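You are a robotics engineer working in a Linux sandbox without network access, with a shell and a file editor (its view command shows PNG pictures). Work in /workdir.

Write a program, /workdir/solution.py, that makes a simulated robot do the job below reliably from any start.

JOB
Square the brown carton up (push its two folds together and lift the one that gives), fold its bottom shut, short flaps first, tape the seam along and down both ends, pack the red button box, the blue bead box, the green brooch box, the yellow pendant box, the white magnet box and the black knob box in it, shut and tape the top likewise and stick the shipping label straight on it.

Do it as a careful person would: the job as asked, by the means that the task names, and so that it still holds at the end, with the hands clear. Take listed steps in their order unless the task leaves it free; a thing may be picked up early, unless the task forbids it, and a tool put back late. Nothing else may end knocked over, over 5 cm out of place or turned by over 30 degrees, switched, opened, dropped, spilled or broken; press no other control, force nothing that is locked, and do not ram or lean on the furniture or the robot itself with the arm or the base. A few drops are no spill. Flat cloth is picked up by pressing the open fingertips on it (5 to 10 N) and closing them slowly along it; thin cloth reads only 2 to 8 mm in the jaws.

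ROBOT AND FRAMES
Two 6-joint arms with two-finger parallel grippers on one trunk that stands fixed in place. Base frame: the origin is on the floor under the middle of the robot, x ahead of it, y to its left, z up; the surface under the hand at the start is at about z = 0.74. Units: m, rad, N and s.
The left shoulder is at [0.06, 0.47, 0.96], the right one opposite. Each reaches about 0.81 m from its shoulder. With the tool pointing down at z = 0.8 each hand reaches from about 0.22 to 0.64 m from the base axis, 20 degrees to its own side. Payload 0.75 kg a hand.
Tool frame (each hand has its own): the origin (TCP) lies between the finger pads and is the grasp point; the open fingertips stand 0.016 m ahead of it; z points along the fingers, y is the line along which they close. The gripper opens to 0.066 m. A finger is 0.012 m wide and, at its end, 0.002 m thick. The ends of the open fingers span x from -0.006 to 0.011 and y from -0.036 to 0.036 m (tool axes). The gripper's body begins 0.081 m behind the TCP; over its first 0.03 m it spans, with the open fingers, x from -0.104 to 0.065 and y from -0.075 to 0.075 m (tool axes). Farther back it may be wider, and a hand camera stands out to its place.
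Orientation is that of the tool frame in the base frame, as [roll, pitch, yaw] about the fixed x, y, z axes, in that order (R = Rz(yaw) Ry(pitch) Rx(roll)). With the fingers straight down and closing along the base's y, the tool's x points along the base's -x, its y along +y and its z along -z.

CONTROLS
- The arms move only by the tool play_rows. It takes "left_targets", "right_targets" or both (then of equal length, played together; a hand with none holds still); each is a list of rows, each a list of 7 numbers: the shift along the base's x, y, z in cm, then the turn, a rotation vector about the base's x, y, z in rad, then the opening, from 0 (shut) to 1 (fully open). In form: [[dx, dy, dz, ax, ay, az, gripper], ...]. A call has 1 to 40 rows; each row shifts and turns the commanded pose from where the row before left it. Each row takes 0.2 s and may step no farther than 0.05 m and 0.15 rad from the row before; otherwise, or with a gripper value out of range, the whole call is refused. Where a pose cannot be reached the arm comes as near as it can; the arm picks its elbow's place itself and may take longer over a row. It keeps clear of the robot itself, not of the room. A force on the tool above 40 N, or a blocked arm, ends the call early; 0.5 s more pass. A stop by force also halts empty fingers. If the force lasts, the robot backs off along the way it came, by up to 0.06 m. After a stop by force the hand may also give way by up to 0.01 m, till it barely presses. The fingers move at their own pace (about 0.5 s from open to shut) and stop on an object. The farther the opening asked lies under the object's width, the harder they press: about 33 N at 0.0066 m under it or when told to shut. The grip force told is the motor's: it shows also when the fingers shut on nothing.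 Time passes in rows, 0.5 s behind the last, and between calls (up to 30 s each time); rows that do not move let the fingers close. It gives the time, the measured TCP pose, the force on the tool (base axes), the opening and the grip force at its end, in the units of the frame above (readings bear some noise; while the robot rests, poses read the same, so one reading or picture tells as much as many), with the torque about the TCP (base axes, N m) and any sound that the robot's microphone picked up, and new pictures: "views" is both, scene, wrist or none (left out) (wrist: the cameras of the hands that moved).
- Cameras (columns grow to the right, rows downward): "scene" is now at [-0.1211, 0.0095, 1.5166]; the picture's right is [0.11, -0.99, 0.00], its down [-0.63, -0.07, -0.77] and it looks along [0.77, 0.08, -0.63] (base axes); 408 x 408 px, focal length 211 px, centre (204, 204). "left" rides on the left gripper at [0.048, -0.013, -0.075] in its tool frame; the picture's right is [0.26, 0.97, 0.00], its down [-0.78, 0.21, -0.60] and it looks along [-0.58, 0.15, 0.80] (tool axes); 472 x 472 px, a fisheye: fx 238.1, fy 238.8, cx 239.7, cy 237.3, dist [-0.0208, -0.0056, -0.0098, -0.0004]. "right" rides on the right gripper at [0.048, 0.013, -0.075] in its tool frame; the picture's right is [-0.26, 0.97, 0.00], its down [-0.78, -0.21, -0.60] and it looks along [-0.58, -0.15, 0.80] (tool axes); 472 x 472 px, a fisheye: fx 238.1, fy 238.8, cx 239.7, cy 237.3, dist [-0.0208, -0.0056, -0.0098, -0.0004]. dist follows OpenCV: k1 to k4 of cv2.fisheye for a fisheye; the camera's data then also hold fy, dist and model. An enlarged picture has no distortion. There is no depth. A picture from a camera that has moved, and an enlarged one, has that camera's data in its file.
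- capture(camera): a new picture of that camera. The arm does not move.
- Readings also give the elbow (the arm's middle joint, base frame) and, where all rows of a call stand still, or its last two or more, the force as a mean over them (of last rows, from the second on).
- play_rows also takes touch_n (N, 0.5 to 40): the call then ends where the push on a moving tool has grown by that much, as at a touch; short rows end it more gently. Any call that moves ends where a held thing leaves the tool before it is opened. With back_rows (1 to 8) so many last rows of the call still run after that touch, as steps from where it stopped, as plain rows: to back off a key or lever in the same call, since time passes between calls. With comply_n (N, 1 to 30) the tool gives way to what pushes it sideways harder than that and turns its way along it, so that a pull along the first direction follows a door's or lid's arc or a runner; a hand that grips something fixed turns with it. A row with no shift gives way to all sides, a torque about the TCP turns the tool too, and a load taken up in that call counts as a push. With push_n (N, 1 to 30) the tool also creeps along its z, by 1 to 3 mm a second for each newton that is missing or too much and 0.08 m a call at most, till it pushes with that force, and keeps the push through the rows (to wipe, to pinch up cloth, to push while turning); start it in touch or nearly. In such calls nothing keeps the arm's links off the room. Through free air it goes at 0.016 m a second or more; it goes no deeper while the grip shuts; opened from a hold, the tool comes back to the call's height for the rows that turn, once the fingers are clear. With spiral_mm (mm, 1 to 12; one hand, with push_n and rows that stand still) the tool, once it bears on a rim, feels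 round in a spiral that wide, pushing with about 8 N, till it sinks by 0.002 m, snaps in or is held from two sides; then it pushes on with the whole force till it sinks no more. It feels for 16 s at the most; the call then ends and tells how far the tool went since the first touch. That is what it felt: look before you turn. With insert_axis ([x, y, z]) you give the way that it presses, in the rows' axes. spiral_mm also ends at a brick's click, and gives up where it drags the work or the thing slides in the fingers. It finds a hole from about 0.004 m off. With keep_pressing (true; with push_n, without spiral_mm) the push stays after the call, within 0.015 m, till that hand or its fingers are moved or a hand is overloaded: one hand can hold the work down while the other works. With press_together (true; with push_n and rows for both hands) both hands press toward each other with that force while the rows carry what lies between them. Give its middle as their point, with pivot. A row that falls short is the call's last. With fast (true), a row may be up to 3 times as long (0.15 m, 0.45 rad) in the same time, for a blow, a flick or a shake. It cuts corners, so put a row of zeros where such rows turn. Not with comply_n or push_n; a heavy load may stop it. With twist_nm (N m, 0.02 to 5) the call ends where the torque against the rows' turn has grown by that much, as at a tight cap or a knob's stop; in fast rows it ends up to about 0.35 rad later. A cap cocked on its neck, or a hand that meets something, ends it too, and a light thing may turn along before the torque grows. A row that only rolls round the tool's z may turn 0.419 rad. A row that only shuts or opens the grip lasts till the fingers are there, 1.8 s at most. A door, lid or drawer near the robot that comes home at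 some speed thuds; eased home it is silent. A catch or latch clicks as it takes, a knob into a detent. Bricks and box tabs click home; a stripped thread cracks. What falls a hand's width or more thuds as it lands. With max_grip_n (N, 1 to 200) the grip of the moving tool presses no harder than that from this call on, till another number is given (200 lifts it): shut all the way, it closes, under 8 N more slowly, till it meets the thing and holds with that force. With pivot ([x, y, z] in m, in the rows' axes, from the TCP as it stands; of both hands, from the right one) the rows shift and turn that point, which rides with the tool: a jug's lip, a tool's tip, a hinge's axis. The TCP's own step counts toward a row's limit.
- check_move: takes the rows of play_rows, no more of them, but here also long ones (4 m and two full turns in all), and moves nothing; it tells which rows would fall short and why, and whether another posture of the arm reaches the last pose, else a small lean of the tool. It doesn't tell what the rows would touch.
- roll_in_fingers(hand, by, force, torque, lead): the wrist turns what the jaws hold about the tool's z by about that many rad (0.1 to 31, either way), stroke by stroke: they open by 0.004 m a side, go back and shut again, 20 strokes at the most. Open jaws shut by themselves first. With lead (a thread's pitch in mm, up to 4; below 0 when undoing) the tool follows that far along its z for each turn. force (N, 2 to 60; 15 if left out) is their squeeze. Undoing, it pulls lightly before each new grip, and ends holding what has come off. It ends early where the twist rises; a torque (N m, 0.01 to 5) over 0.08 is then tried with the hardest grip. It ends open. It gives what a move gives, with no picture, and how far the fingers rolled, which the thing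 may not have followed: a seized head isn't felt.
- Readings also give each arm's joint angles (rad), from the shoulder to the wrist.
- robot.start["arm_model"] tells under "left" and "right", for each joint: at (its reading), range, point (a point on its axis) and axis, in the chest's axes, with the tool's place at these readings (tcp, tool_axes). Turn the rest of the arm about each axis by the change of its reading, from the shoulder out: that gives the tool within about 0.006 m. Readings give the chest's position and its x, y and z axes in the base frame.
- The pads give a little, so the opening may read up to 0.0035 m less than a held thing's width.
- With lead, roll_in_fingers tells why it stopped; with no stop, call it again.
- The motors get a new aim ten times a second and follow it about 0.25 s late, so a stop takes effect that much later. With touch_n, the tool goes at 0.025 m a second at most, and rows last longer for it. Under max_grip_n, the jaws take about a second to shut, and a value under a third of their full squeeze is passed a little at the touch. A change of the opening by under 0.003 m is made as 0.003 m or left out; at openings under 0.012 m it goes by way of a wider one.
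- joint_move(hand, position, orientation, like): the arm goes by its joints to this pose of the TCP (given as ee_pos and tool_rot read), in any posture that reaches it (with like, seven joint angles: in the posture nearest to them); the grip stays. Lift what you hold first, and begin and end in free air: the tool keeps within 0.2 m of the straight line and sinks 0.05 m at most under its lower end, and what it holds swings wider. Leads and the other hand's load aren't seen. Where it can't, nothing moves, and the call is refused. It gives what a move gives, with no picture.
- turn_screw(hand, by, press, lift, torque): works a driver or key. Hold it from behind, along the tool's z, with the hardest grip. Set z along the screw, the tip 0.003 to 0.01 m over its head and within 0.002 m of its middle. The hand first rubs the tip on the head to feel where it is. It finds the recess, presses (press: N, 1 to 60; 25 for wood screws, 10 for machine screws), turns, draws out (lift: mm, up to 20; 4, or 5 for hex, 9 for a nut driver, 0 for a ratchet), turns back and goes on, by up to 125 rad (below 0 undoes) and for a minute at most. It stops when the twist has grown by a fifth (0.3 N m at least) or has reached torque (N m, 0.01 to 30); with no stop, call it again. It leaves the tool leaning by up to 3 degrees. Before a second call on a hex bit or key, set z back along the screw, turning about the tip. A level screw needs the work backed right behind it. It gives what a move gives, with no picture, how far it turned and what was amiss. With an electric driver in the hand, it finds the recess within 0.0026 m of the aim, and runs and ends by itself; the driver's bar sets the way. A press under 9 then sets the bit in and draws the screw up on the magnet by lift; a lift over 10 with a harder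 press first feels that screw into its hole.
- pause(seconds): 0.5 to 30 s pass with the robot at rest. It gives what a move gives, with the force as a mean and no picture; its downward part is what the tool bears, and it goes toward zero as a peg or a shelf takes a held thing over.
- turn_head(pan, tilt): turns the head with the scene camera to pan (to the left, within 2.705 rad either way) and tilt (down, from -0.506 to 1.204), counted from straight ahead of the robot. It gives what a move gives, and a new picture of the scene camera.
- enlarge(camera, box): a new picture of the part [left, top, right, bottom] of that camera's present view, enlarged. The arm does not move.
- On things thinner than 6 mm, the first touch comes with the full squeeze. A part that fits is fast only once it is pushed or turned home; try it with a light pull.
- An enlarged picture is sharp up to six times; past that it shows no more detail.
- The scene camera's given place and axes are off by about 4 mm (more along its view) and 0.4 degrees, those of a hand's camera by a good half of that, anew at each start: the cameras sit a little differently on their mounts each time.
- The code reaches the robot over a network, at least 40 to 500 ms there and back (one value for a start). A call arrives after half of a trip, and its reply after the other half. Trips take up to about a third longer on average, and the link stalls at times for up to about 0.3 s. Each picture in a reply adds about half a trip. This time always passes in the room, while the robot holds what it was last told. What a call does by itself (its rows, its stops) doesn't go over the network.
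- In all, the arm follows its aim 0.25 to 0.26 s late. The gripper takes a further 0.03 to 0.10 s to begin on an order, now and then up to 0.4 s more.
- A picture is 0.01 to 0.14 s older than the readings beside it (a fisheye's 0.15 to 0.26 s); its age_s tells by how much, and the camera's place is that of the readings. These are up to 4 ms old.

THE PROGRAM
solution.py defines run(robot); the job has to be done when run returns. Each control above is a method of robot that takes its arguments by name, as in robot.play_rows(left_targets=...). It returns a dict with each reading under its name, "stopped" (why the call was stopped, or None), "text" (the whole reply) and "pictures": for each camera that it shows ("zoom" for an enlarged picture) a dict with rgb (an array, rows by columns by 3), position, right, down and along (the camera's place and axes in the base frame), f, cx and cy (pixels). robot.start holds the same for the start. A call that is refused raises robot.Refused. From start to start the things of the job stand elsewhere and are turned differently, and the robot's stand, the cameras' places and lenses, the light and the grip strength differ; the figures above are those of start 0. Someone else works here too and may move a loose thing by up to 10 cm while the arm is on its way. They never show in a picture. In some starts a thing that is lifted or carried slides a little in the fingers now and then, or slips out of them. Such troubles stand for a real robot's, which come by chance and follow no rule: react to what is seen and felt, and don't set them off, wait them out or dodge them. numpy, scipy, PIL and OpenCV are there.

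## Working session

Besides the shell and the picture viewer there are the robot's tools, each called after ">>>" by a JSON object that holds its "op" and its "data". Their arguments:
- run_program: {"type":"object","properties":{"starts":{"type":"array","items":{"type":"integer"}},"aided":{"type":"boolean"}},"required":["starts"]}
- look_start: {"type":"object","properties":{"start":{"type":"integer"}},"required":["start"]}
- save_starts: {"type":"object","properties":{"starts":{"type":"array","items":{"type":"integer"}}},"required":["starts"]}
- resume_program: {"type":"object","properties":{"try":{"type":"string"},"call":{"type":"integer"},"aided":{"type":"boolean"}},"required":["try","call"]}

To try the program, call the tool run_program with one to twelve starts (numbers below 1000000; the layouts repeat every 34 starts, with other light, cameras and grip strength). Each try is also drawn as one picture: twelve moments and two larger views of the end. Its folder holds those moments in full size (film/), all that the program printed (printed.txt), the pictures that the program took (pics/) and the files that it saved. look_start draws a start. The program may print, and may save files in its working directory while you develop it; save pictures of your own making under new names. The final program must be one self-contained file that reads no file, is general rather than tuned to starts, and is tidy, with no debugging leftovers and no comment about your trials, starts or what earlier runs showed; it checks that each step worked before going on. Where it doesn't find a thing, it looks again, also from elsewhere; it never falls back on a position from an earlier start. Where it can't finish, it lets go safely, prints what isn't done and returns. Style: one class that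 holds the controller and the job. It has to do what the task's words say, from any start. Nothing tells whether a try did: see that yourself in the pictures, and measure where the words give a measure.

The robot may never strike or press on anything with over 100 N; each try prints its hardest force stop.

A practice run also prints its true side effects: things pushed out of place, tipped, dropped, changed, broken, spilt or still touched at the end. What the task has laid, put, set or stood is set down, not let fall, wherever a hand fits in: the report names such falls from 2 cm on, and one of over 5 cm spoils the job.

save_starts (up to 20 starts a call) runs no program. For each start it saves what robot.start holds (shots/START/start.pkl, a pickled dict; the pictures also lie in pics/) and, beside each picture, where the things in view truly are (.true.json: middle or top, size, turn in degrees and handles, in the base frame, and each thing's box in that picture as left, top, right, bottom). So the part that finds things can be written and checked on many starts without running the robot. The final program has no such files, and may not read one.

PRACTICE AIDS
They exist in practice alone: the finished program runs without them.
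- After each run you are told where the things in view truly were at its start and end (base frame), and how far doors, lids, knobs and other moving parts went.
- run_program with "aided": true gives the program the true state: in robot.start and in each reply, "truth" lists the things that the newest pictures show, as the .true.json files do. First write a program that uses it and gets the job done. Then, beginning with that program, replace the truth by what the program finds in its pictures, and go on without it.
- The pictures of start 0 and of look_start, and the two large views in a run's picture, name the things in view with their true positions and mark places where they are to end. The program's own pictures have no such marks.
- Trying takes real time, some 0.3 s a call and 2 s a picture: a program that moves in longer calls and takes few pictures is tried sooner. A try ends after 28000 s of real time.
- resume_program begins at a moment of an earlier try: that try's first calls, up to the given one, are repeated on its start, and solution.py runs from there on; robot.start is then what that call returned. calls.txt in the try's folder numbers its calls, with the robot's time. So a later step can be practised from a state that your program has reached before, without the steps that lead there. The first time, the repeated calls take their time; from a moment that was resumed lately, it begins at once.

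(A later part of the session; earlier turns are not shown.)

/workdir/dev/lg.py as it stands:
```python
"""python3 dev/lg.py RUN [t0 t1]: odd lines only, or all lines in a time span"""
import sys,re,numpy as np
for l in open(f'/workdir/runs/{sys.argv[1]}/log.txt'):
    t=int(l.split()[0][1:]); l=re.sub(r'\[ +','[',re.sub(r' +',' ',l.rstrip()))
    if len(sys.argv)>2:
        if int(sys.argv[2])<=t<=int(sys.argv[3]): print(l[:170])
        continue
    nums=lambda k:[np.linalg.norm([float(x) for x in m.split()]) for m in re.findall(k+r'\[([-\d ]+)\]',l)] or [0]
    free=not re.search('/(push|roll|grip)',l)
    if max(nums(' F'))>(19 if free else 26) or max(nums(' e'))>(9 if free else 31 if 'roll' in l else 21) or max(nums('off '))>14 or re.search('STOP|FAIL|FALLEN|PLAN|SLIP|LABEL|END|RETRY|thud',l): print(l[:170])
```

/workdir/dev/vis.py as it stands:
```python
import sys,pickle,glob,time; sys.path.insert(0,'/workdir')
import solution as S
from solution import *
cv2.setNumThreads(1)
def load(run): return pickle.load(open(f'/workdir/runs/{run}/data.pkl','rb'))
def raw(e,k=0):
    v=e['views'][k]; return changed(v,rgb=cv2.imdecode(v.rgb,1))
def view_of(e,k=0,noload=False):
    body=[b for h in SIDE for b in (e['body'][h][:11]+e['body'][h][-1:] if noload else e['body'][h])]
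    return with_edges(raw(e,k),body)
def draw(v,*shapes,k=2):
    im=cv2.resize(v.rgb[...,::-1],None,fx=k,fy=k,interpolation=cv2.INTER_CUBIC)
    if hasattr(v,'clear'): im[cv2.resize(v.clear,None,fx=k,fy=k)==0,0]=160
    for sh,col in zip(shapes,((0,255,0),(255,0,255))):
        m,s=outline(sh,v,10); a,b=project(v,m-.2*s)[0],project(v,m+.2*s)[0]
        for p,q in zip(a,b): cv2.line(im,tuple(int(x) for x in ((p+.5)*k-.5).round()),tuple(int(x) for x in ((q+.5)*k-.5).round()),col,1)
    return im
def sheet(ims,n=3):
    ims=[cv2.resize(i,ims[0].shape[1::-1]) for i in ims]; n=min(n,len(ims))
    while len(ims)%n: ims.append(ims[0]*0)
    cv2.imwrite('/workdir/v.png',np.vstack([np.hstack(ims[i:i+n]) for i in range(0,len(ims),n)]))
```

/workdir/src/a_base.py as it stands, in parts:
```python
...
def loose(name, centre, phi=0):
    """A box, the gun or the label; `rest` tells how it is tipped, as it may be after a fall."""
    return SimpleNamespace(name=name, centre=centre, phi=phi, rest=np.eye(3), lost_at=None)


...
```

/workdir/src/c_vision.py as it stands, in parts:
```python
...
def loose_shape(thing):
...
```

```bash
cd /workdir && python3 dev/lg.py 086_start47 290 495 | cut -c1-150 | grep -v hold_top | grep -v let_go
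```

```text
t294 fetch_gun:1395/travel r[481 -279 1121] e[1 -3 1] F[2 2 -8] w21.8 roller[-166 -212 28] q5 0.82
t296 HELD [38 -17 13] beta 30.3
t296 == 7 lay_tape real 476
t299 lay_tape:1524/approach_carton r[557 -146 1115] e[2 2 -4] F[-10 -4 -7] w21.8 roller[-151 -68 26] q5 0.93
t299 LOOK lay_tape:1524/approach_carton inv [397 2] phi153 th88 f[47 87 51 87] q0.26 off [0 0] err[-3 4] 0 -2 inv tf[48 88 51 88] tilt[1 1 1]
t301 HELD [38 -17 13] beta 30.4
t312 lay_tape:1530/move r[570 -79 1029] e[-3 0 0] F[-1 -1 -1] w21.8 roller[-131 -2 -59] q5 0.74
t313 lay_tape:1531/move r[567 -75 1040] e[1 0 1] F[13 6 -4] w21.8 roller[-130 1 -49] q5 0.73
t316 lay_tape:1533/roll r[539 -65 1058] e[7 -8 1] F[5 -1 -7] w22.8 roller[-106 -4 -33] q5 0.69 heard: rip
t318 lay_tape:1535/roll r[533 -60 1114] e[0 -2 3] F[-2 -1 -8] w21.8 roller[-91 -1 25] q5 0.80
t319 lay_tape:1536/move r[539 -61 1109] e[0 1 3] F[-8 -4 -7] w21.8 roller[-97 2 21] q5 0.81
t324 lay_tape:1538/roll r[469 -35 1079] e[-1 -2 13] F[9 5 2] w24.8 roller[-6 -3 -4] q5 0.60 heard: snap, rip, rip, rip
t339 lay_tape:1543/roll r[383 8 1089] e[-1 -4 15] F[5 6 3] w24.4 roller[69 -2 -2] q5 0.36 heard: rip, rip, rip
t342 lay_tape:1544/move r[184 118 1054] e[0 0 -1] F[0 -9 -4] w21.8 roller[104 0 18] q5 0.97
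t346 HELD [38 -17 16] beta 35.6
t346 LOOK lay_tape:1548/find_carton inv [402 0] phi153 th88 f[90 90 90 90] q0.21 off [5 -2] err[1 2] 1 -1 inv tf[90 90 90 90] tilt[1 1 0]
t357 lay_tape:1550/arrive r[166 128 1020] e[-3 -1 -1] F[0 1 -1] w21.8 roller[129 -2 -16] q5 1.08
t358 lay_tape:1550/arrive r[170 130 1022] e[1 1 1] F[0 -4 -6] w21.8 roller[129 1 -17] q5 1.07
t361 lay_tape:1551/roll r[193 115 1006] e[-12 4 -2] F[-6 2 -2] w24.4 roller[105 2 -37] q5 0.98 heard: rip
t362 lay_tape:1553/roll r[195 114 993] e[-12 4 1] F[-7 3 -1] w24.4 roller[104 2 -51] q5 0.97
t370 lay_tape:1554/move r[325 -118 1197] e[1 0 1] F[-4 -4 -9] w22.4 roller[49 -151 101] q5 0.83 heard: snap
t375 lay_tape:1558/travel r[482 -277 1119] e[2 -1 -1] F[0 1 -1] w22.4 roller[-165 -183 25] q5 0.81
t375 LOOK lay_tape:1559/find_carton inv [399 0] phi153 th88 f[90 90 90 90] q0.21 off [-3 -1] err[-2 3] 0 -1 inv tf[90 90 90 90] tilt[1 1 0]
t375 RETRY the tape does not cover the seam and both ends ['lay_tape:1561']
t377 free_hands:1784/push l[452 153 1022] e[0 1 0] F[9 -4 1]
t378 free_hands:1786/grip l[452 153 1022] e[0 1 0] F[9 -4 1]
t380 free_hands:1788/move l[452 154 1112] e[0 3 0] F[-8 3 -6]
t381 free_hands:1784/push r[482 -278 1118] e[0 0 -1] F[0 1 -1] w22.4 roller[-167 -180 24] q5 0.81
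t383 free_hands:1788/move r[481 -278 1209] e[-1 -1 1] F[-6 0 -9] w22.4 roller[-167 -181 115] q5 0.96
t385 step_aside:927/wait_at l[382 287 1020] e[2 -3 0] F[6 -3 2]
t386 step_aside:927/wait_at r[479 -274 1118] e[-1 2 -2] F[0 -1 -1] w22.1 roller[-164 -178 24] q5 0.80
t386 LOOK attempt:1812/seek_carton inv [400 0] phi153 th89 f[21 84 65 94] q0.24 off [0 0] err[-2 4] 0 0 inv tf[21 90 90 90] tilt[1 1 0]
t400 lay_tape:1524/approach_carton r[556 -149 1120] e[-1 1 1] F[-10 -3 -8] w22.1 roller[-150 -71 31] q5 1.03
t400 LOOK lay_tape:1524/approach_carton inv [400 0] phi153 th89 f[21 84 65 94] q0.24 off [0 0] err[-2 4] 0 0 inv tf[21 90 90 90] tilt[1 1 0]
t402 HELD [38 -17 22] beta 43.3
t412 lay_tape:1530/move r[577 -80 1029] e[0 0 -3] F[2 1 0] w22.1 roller[-135 0 -62] q5 0.99
t414 lay_tape:1531/move r[570 -76 1050] e[1 0 7] F[9 5 -5] w22.1 roller[-130 2 -42] q5 1.01
t417 lay_tape:1533/roll r[541 -66 1056] e[6 -8 -4] F[5 -2 -9] w23.4 roller[-103 -6 -38] q5 0.96 heard: rip
t419 lay_tape:1535/roll r[540 -63 1109] e[3 -4 -5] F[-12 -6 -9] w22.1 roller[-94 -3 17] q5 1.14 heard: rip
t420 lay_tape:1536/move r[542 -62 1108] e[-1 1 -2] F[-11 -6 -8] w21.8 roller[-94 -1 17] q5 1.16
t425 lay_tape:1538/roll r[473 -35 1089] e[-1 -2 19] F[8 5 7] w23.8 roller[-8 1 2] q5 0.88 heard: rip, rip, rip, rip
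t438 lay_tape:1543/roll r[379 12 1097] e[0 -3 20] F[7 6 7] w23.8 roller[76 0 3] q5 0.71 heard: rip, rip, rip
t442 lay_tape:1544/move r[187 120 1056] e[0 -1 0] F[0 -11 -6] w22.4 roller[103 1 19] q5 1.22 heard: rip
t446 HELD [38 -17 26] beta 49.2
t446 LOOK lay_tape:1548/find_carton inv [405 -4] phi153 th89 f[90 90 90 90] q0.21 off [6 -4] err[1 2] 1 0 inv tf[90 90 90 90] tilt[1 1 0]
t456 lay_tape:1550/arrive r[171 128 1022] e[-1 -2 -1] F[0 1 -1] w22.4 roller[127 -2 -16] q5 1.35
t457 lay_tape:1550/arrive r[170 132 1024] e[-1 2 0] F[2 -12 -5] w22.4 roller[131 1 -17] q5 1.36
t460 lay_tape:1551/roll r[192 116 1009] e[-15 5 -1] F[-8 4 -1] w23.8 roller[108 2 -36] q5 1.24 heard: rip
t461 lay_tape:1553/roll r[194 116 991] e[-15 6 -3] F[-8 4 -1] w23.8 roller[108 3 -55] q5 1.22
t469 lay_tape:1554/move r[330 -121 1197] e[3 -2 -3] F[-5 -4 -9] w23.4 roller[47 -151 97] q5 1.17 heard: snap
t474 lay_tape:1558/travel r[479 -275 1124] e[-1 1 4] F[8 1 -2] w22.1 roller[-165 -138 35] q5 0.81
t474 LOOK lay_tape:1559/find_carton inv [404 -4] phi153 th89 f[90 90 90 90] q0.24 off [-1 0] err[-3 3] -0 0 inv tf[90 90 90 90] tilt[1 1 0]
t474 TAPE True
t474 == 8 return_gun real 788
t486 return_gun:1487/travel r[360 -341 786] e[-2 -1 -1] F[2 2 0] w21.8 roller[-298 -277 -108] q5 0.87
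t487 return_gun:1488/push r[366 -340 771] e[4 0 3] F[-6 -2 9] w21.8 roller[-302 -273 -119] q5 0.92
t488 return_gun:1491/withdraw r[366 -339 769] e[4 1 0] F[-2 -2 6] w45.9
t490 return_gun:1491/withdraw r[349 -340 775] e[66 -4 -55] F[2 2 -7] w45.9
t490 == 9 lay_on_side real 811
t495 shift_carton:1343/approach_carton l[305 143 935] e[0 0 0] F[5 -5 -1] r[505 -151 937] e[2 -1 3] F[-8 -4 -2]
t495 LOOK shift_carton:1343/approach_carton inv [404 -4] phi153 th89 f[90 90 90 90] q0.24 off [0 0] err[-3 3] -0 0 inv tf[90 90 90 90] tilt[1 1 0]
```

```bash
cd /workdir && cat > dev/t2.py <<'E'
import re,glob
for f in sorted(glob.glob('/workdir/runs/08[4-9]*/log.txt')+glob.glob('/workdir/runs/09*/log.txt')):
    L=[re.sub(r'\[ +','[',re.sub(r' +',' ',l.rstrip())) for l in open(f)]
    cur=None
    for l in L:
        if re.search(r'^t\d+ lay_tape:\d+/approach_carton',l):
            if cur: print(' '.join(cur))
            cur=[f.split('/')[3].replace('_start','_')]
        elif cur is not None and re.search(r'^t\d+ lay_tape:\d+/roll',l):
            r=re.search(r'roller\[(-?\d+) (-?\d+) (-?\d+)\]',l); h=l.split('heard:')[1] if 'heard' in l else ''
            cur.append(f"({r[1]},{r[3]})"+''.join(w.strip()[0] for w in h.split(',') if w.strip()) if r else '?')
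        elif cur is not None and ('TAPE' in l or 'RETRY' in l):
            print(' '.join(cur), l.split(' ',1)[1][:20]); cur=None
E
python3 dev/t2.py
```

```text
084_0 (-110,-34)r (-90,25)r (-8,3)rrr (100,-2)rrr (106,-37)rr (106,-52) TAPE True
084_0 (-121,-80) RETRY stopped in row
084_0 (-110,-32)r (-92,24)r (-7,3)rrrr (98,0)rrr (103,-33)r (102,-52) TAPE True
084_10 (-111,-34)r (-92,28)r (-7,0)rrr (97,-7)rrr (105,-35)rr (104,-52) TAPE True
084_10 (-109,-31)rr (-93,24)r (-9,6)rrr (99,3)rrr (101,-35)r (100,-53) TAPE True
084_11 (-108,-30)r (-92,27)r (-6,-1)rrr (96,-9)rrr (103,-35)r (102,-52) TAPE True
084_11 (-110,-32)r (-90,25)r (-6,-1)rrrr (94,-13)rrr (100,-33)r (99,-51) TAPE True
084_12 (-115,-35)r (-93,19)r (-5,5)rrr (101,2)rrr (105,-35)rr (105,-54) TAPE True
084_12 (-112,-32)r (-91,24)r (-9,8)rrr (91,9)rrr (106,-34)rr (105,-51)sr TAPE True
084_5 (-113,-38)r (-94,26)r (-7,-2)rrr (98,-14)rrr (106,-36)r (106,-55) RETRY the tape does 
084_5 (-113,-33)r (-92,24)r (-9,10)rrrr (101,3)rrr (102,-35)r (102,-53) TAPE True
084_5 (-111,-32)r (-93,25)r (-6,3)rrrr (99,-1)rrr (101,-30)rr (101,-48)sr TAPE True
084_7 (-110,-34)r (-92,28)r (-5,0)rrr (99,-6)rrr (105,-35)rr (104,-52) TAPE True
084_8 (-108,-32)r (-92,28)r (-6,-2)rrrr (94,-14)rrs (101,-34)r (100,-52) RETRY the tape does 
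084_8 (-109,-37)r (-93,21)rr (-7,7)rrr (101,-4)rrr (102,-32)r (102,-49) TAPE True
084_8 (-109,-31)r (-94,25)r (-6,-1)rrrr (98,-9)rrr (104,-34)r (104,-51)sr TAPE True
084_9 (-112,-33)r (-90,29)r (-4,3)rrr (100,-4)rrr (107,-35)rr (107,-53) TAPE True
084_9 (-112,-33)r (-92,25)r (-7,5)rrrr (93,6)rrr (107,-34)rr (106,-53)sr TAPE True
086_2 (-110,-34)rr (-91,23)r (-5,6)rrr (85,6)rrr (105,-34)rr (104,-53) TAPE True
086_3 (-115,-32)r (-91,28)r (-6,5)rrrr (89,6)rrr (107,-31)rr (106,-49) TAPE True
086_3 (-113,-34)r (-92,25)r (-9,6)rrr (89,6)rrr (106,-35)r (105,-52) RETRY the held thing
086_3 (-122,-85) RETRY stopped in row
086_3 RETRY stopped in row
086_47 (-106,-33)r (-91,25) (-6,-4)srrr (69,-2)rrr (105,-37)r (104,-51) RETRY the tape does 
086_47 (-103,-38)r (-94,17)r (-8,2)rrrr (76,3)rrr (108,-36)r (108,-55) TAPE True
086_48 (-114,-33)r (-92,28)r (-10,-2)rrr (76,1)rrr (103,-33)r (103,-51) TAPE True
086_7 (-110,-33)rr (-91,24)r (-6,-1)rrr (77,1)rrr (99,-34)r (99,-52) TAPE True
```

```bash
cd /workdir/dev && cat > t1.py <<'E'
from vis import *
ims=[]
for run,k in (('086_start2',1),('086_start47',2)):
    d=load(run); e=[e for e in d if e['kind']=='fallen'][k]
    print(e['prior'].lost_at, e['prior'].centre, e['truth']['centre'], e['where'])
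    t=loose(e['prior'].name,np.array(e['truth']['centre']),e['truth']['yaw'])
    for j in range(3):
        v=raw(e,j); ims.append(cv2.resize(draw(v,loose_shape(e['found']),loose_shape(t)),(600,600),interpolation=cv2.INTER_AREA))
sheet(ims)
E
python3 t1.py
```

```text
[0.387 0.116 0.97 ] [0.313 0.232 0.769] [0.333, 0.048, 0.763] [(array([0.35 , 0.174, 0.752]), np.float64(0.2689935142421029)), (array([0.387, 0.116, 0.752]), 0.15), (array([0.387, 0.116, 0.752]), 0.15)]
[0.387 0.114 0.995] [0.388 0.298 0.769] [0.325, 0.001, 0.778] [(array([0.387, 0.206, 0.752]), np.float64(0.29239567451797194)), (array([0.387, 0.114, 0.752]), 0.15), (array([0.387, 0.114, 0.752]), 0.15)]
```

View /workdir/v.png

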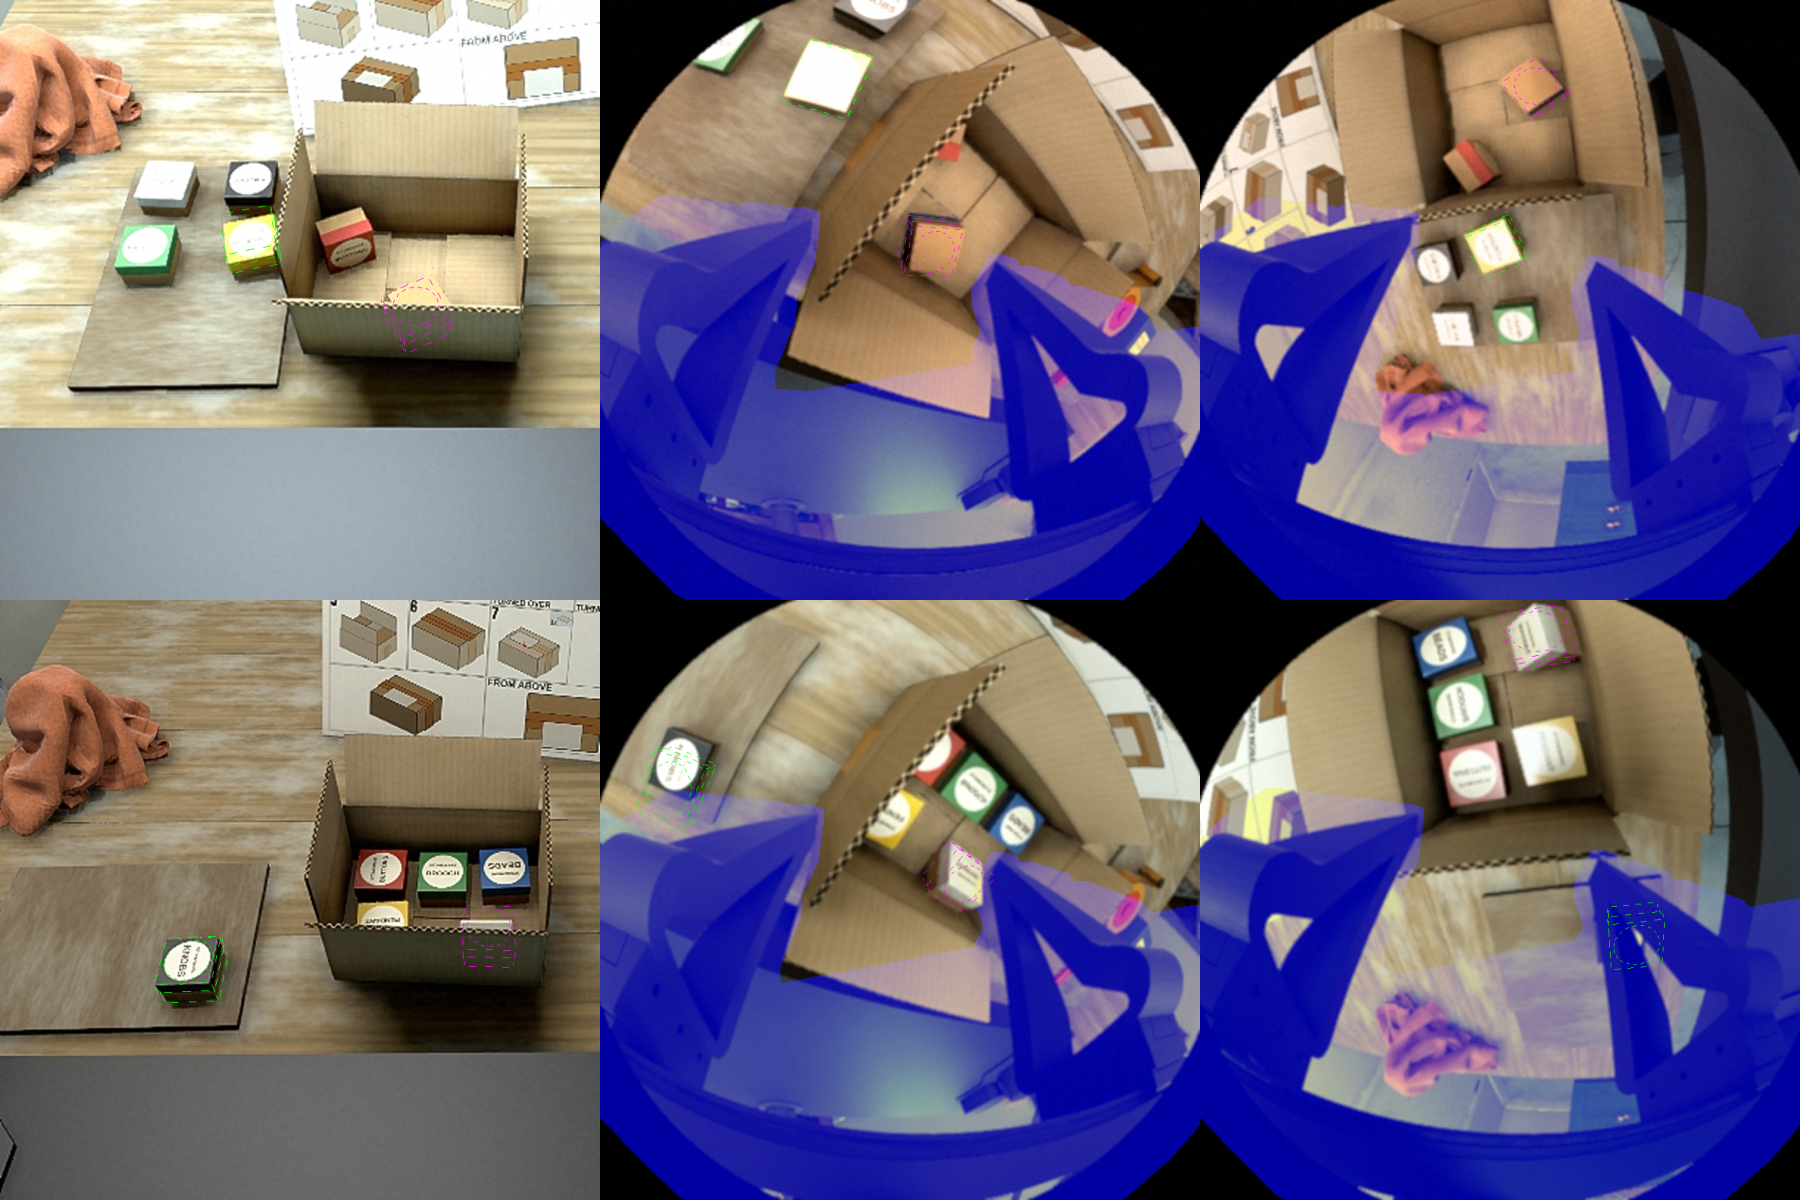

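```bash
cd /workdir && python3 dev/lg.py 086_start3 583 600 | cut -c1-150; grep -h "RETRY" runs/084*/log.txt | cut -c1-150; grep -l "not in the hand\|left the" runs/08[34]*/log.txt; python3 dev/lg.py 086_start7 899 921 | cut -c1-150;  python3 dev/lg.py 086_start48 530 548 | cut -c1-150
```

```text
t583 let_go_of_box:1651/grip l[400 22 788] e[1 -2 2] F[0 2 2] w58.2
t586 pack_box:1694/move l[397 51 962] e[-1 -1 1] F[1 0 -4] w58.2
t586 == 14 <lambda> real 850
t590 pick_box:1635/approach l[440 332 849] e[-2 2 -1] F[1 0 2]
t592 LOOK green brooch box [443 335 769] -2 q0.31 off [1 5 0] err [3 -3 0]
t593 pick_box:1636/arrive l[444 335 814] e[1 0 -1] F[0 -1 2]
t595 pick_box:1637/move l[444 335 780] e[1 0 0] F[1 -1 2]
t597 pick_box:1638/grip l[442 335 778] e[-2 0 -2] F[2 -1 -2] w37.8
t598 pick_box:1642/move l[441 334 899] e[0 -1 1] F[0 0 -3] w0.0
t598 RETRY the green brooch box is not in the hand ['<lambda>:1822', 'pack_box:1684']
t600 free_hands:1784/push l[441 334 899] e[0 0 0] F[1 -1 -5] w0.0
t809 RETRY stopped in row 3 (right hand): the arm was blocked; the commanded pose is now the measured ['lay_tape:1377', 'roll:1366']
t260 RETRY a hand cannot reach its place ['shut_end:1254', 'shift_carton:1238']
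t270 RETRY a hand cannot reach its place ['shut_end:1254', 'shift_carton:1238']
t293 RETRY a hand cannot reach its place ['shut_end:1254', 'shift_carton:1238']
t230 RETRY the left hand missed the flap ['fold_flaps:1191', 'pinch_card:1141']
t320 RETRY a hand cannot reach its place ['shut_end:1254', 'shift_carton:1238']
t331 RETRY a hand cannot reach its place ['shut_end:1254', 'shift_carton:1238']
t370 RETRY the left hand cannot reach [0.49 0.08 0.89] ['shut_end:1254', 'shift_carton:1239']
t480 RETRY the tape does not cover the seam and both ends ['lay_tape:1402']
t489 RETRY stopped in row 5 (left hand): the held thing left the tool; the commanded pose is now the  ['<lambda>:1630', 'pack_box:1496']
t397 RETRY the tape does not cover the seam and both ends ['lay_tape:1402']
runs/083_start6/log.txt
runs/084_start7/log.txt
t900 FALLEN black kn [481 186 770] phi22 up[0. 0. 1.] q45 true [478 187 769] 0 cpu6
t915 pick_box:1635/approach l[479 188 851] e[-2 2 0] F[-8 5 1]
t916 LOOK black knob box [481 186 770] 22 q0.24 off [0 0 0] err [3 -1 1]
t918 pick_box:1636/arrive l[481 185 816] e[0 -1 0] F[2 0 2]
t920 pick_box:1637/move l[486 182 815] e[5 -3 34] F[-4 1 5]
t920 STOP pick_box:1637/move stopped in row 6 (left hand): the force on the tool passed its limit at 45 N (the readings are from after the stop); the 
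t920 RETRY stopped in row 6 (left hand): the force on the tool passed its limit at 45 N (the readings ['<lambda>:1822', 'pack_box:1684']
t921 free_hands:1784/push l[486 182 816] e[0 0 0] F[0 0 3]
t530 find_fallen:1017/travel l[366 50 952] e[-3 0 -3] F[-4 6 -2]
t531 FALLEN blue bea [395 15 766] phi2 up[-0. 0. 1.] q48 true [393 14 764] 0 cpu7
t542 pick_box:1635/approach l[398 16 851] e[3 2 4] F[-5 8 1]
t543 LOOK blue bead box [396 14 766] 2 q0.24 off [1 -1 0] err [3 0 2]
t545 pick_box:1636/arrive l[384 -2 834] e[-12 -16 22] F[-11 6 15]
t546 pick_box:1636/arrive l[397 2 835] e[2 -12 23] F[-16 9 26]
t547 pick_box:1637/move l[397 -1 834] e[2 -15 57] F[5 -8 4]
t547 STOP pick_box:1637/move stopped in row 3 (left hand): the force on the tool passed its limit at 41 N (the readings are from after the stop); the 
t547 RETRY stopped in row 3 (left hand): the force on the tool passed its limit at 41 N (the readings ['<lambda>:1822', 'pack_box:1684']
t548 free_hands:1784/push l[397 -1 834] e[0 0 0] F[5 -8 4]
```

```bash
cd /workdir && python3 dev/lg.py 084_start7 484 494 | cut -c1-170; grep -B3 -A6 "STOP.*left the tool" runs/083_start6/log.txt | sed -E 's/ +/ /g' | cut -c1-170; python3 dev/lg.py 086_start3 1092 1130 | cut -c1-150 | grep -v hold_top; grep -h "pick_box:[0-9]*/grip" runs/086*/log.txt | sed -E 's/.* w//' | tr '\n' ' '
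```

```text
t485 pick_box:1471/move l[333 229 780] e[0 0 0] F[2 0 3]
t486 pick_box:1472/grip l[332 229 780] e[-1 0 0] F[0 0 3] w50.6
t489 pick_box:1476/move l[334 229 900] e[2 0 1] F[1 0 0] w9.0
t489 STOP pick_box:1476/move stopped in row 5 (left hand): the held thing left the tool; the commanded pose is now the measured one
t489 RETRY stopped in row 5 (left hand): the held thing left the tool; the commanded pose is now the ['<lambda>:1630', 'pack_box:1496']
t491 free_hands:1597/grip l[334 228 901] e[0 -1 0] F[4 -2 2] w29.1
t493 free_hands:1599/move l[333 229 988] e[-1 0 -2] F[0 0 -4] w29.1
t494 free_hands:1597/grip r[379 -251 1019] e[0 0 0] F[0 -1 0] w19.8
t418 hold_top:1348/arrive l[325 40 990] e[1 0 1] F[ 0 -1 3]
t421 hold_top:1349/push l[326 35 932] e[ 2 -6 14] F[-1 -1 16]
t424 lay_tape:1369/move r[ 571 -77 1036] e[3 0 9] F[2 1 1] w0.0 roller[-138 4 -51] q5 0.67 heard: thud
t424 STOP lay_tape:1369/move stopped in row 9 (right hand): the held thing left the tool; the commanded pose is now the measured one
t424 RETRY stopped in row 9 (right hand): the held thing left the tool; the commanded pose is now the ['lay_tape:1369', 'move:760']
t425 free_hands:1590/grip l[325 35 932] e[0 0 0] F[-2 3 4]
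t427 free_hands:1592/move l[ 324 35 1020] e[-1 1 -2] F[ 0 0 -5]
t429 free_hands:1590/grip r[ 571 -77 1036] e[0 0 0] F[1 2 1] w19.9
t431 free_hands:1592/move r[ 570 -78 1120] e[-1 -1 -5] F[-6 -3 -4] w19.9
t433 step_aside:857/wait_at l[ 380 287 1020] e[ 0 -3 0] F[ 6 -3 1]
t1092 lay_tape:1551/roll r[189 124 933] e[-13 3 0] F[-6 3 -1] w23.0 roller[106 1 -35] q5 1.02 heard: rip
t1093 lay_tape:1553/roll r[190 122 917] e[-14 3 0] F[-6 3 -2] w23.0 roller[105 0 -52] q5 1.01
t1093 SLIP upright lay_tape:1554/move 1 33
t1096 lay_tape:1554/move r[192 123 921] e[-3 -1 3] F[-1 -7 0] w25.6 roller[102 -3 -46] q5 1.03
t1096 RETRY the held thing left the tool ['lay_tape:1554', 'move:827']
t1097 free_hands:1784/push l[427 5 857] e[1 1 0] F[4 -6 -3]
t1098 free_hands:1786/grip l[427 5 857] e[1 1 0] F[2 -3 -4]
t1100 free_hands:1788/move l[429 5 949] e[3 2 2] F[0 -1 -4]
t1101 free_hands:1784/push r[191 121 921] e[-1 -2 0] F[-1 12 -8] w25.3 roller[102 -6 -46] q5 1.03
t1103 free_hands:1788/move r[190 122 1012] e[-2 -1 2] F[0 1 -8] w24.0 roller[104 -5 45] q5 1.06
t1105 step_aside:927/wait_at l[380 289 1018] e[0 -1 -2] F[6 -2 0]
t1110 step_aside:927/wait_at r[482 -252 1117] e[2 2 -3] F[10 2 -2] w21.8 roller[-172 -152 98] q5 0.75 heard: snap
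t1110 LOOK attempt:1812/seek_carton upr [393 0] phi151 th86 f[23 84 64 96] q0.24 off [2 -2] err[0 -3] 0 -3 upr tf[90 90 90 90] tilt[1 1 1]
t1115 lay_tape:1524/approach_carton r[542 -157 1046] e[-3 -3 2] F[-10 -3 -7] w21.8 roller[-149 -73 32] q5 0.82
t1115 LOOK lay_tape:1524/approach_carton upr [393 -1] phi150 th86 f[23 84 64 96] q0.23 off [0 -1] err[0 -3] -0 -3 upr tf[90 90 90 90] tilt[1 1 1]
t1116 HELD [53 -17 35] beta 48.2
t1126 lay_tape:1530/move r[575 -82 974] e[3 1 -4] F[2 0 -1] w21.8 roller[-137 2 -63] q5 0.95
t1128 lay_tape:1531/move r[568 -83 960] e[3 -3 -29] F[21 11 -8] w21.8 roller[-129 -10 -76] q5 0.95
t1129 lay_tape:1533/roll r[562 -80 951] e[31 -19 -55] F[-10 -7 -6] w21.8 roller[-122 -12 -85] q5 0.93
t1129 STOP lay_tape:1533/roll stopped in row 3 (right hand): the force on the tool passed its limit at 40 N (the readings are from after the stop); th
t1129 RETRY stopped in row 3 (right hand): the force on the tool passed its limit at 40 N (the reading ['lay_tape:1533', 'roll:1520']
t1130 free_hands:1784/push l[329 29 880] e[3 -7 23] F[1 0 -4]
50.4 58.8 54.0 50.4 50.6 41.6 50.6 37.8 50.6 50.6 50.6 38.1 50.6 50.5 50.2 50.5 51.5 50.5 50.5 50.5 50.3 50.4 50.6 50.6 50.6 50.6 50.9 50.9 50.9 
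```

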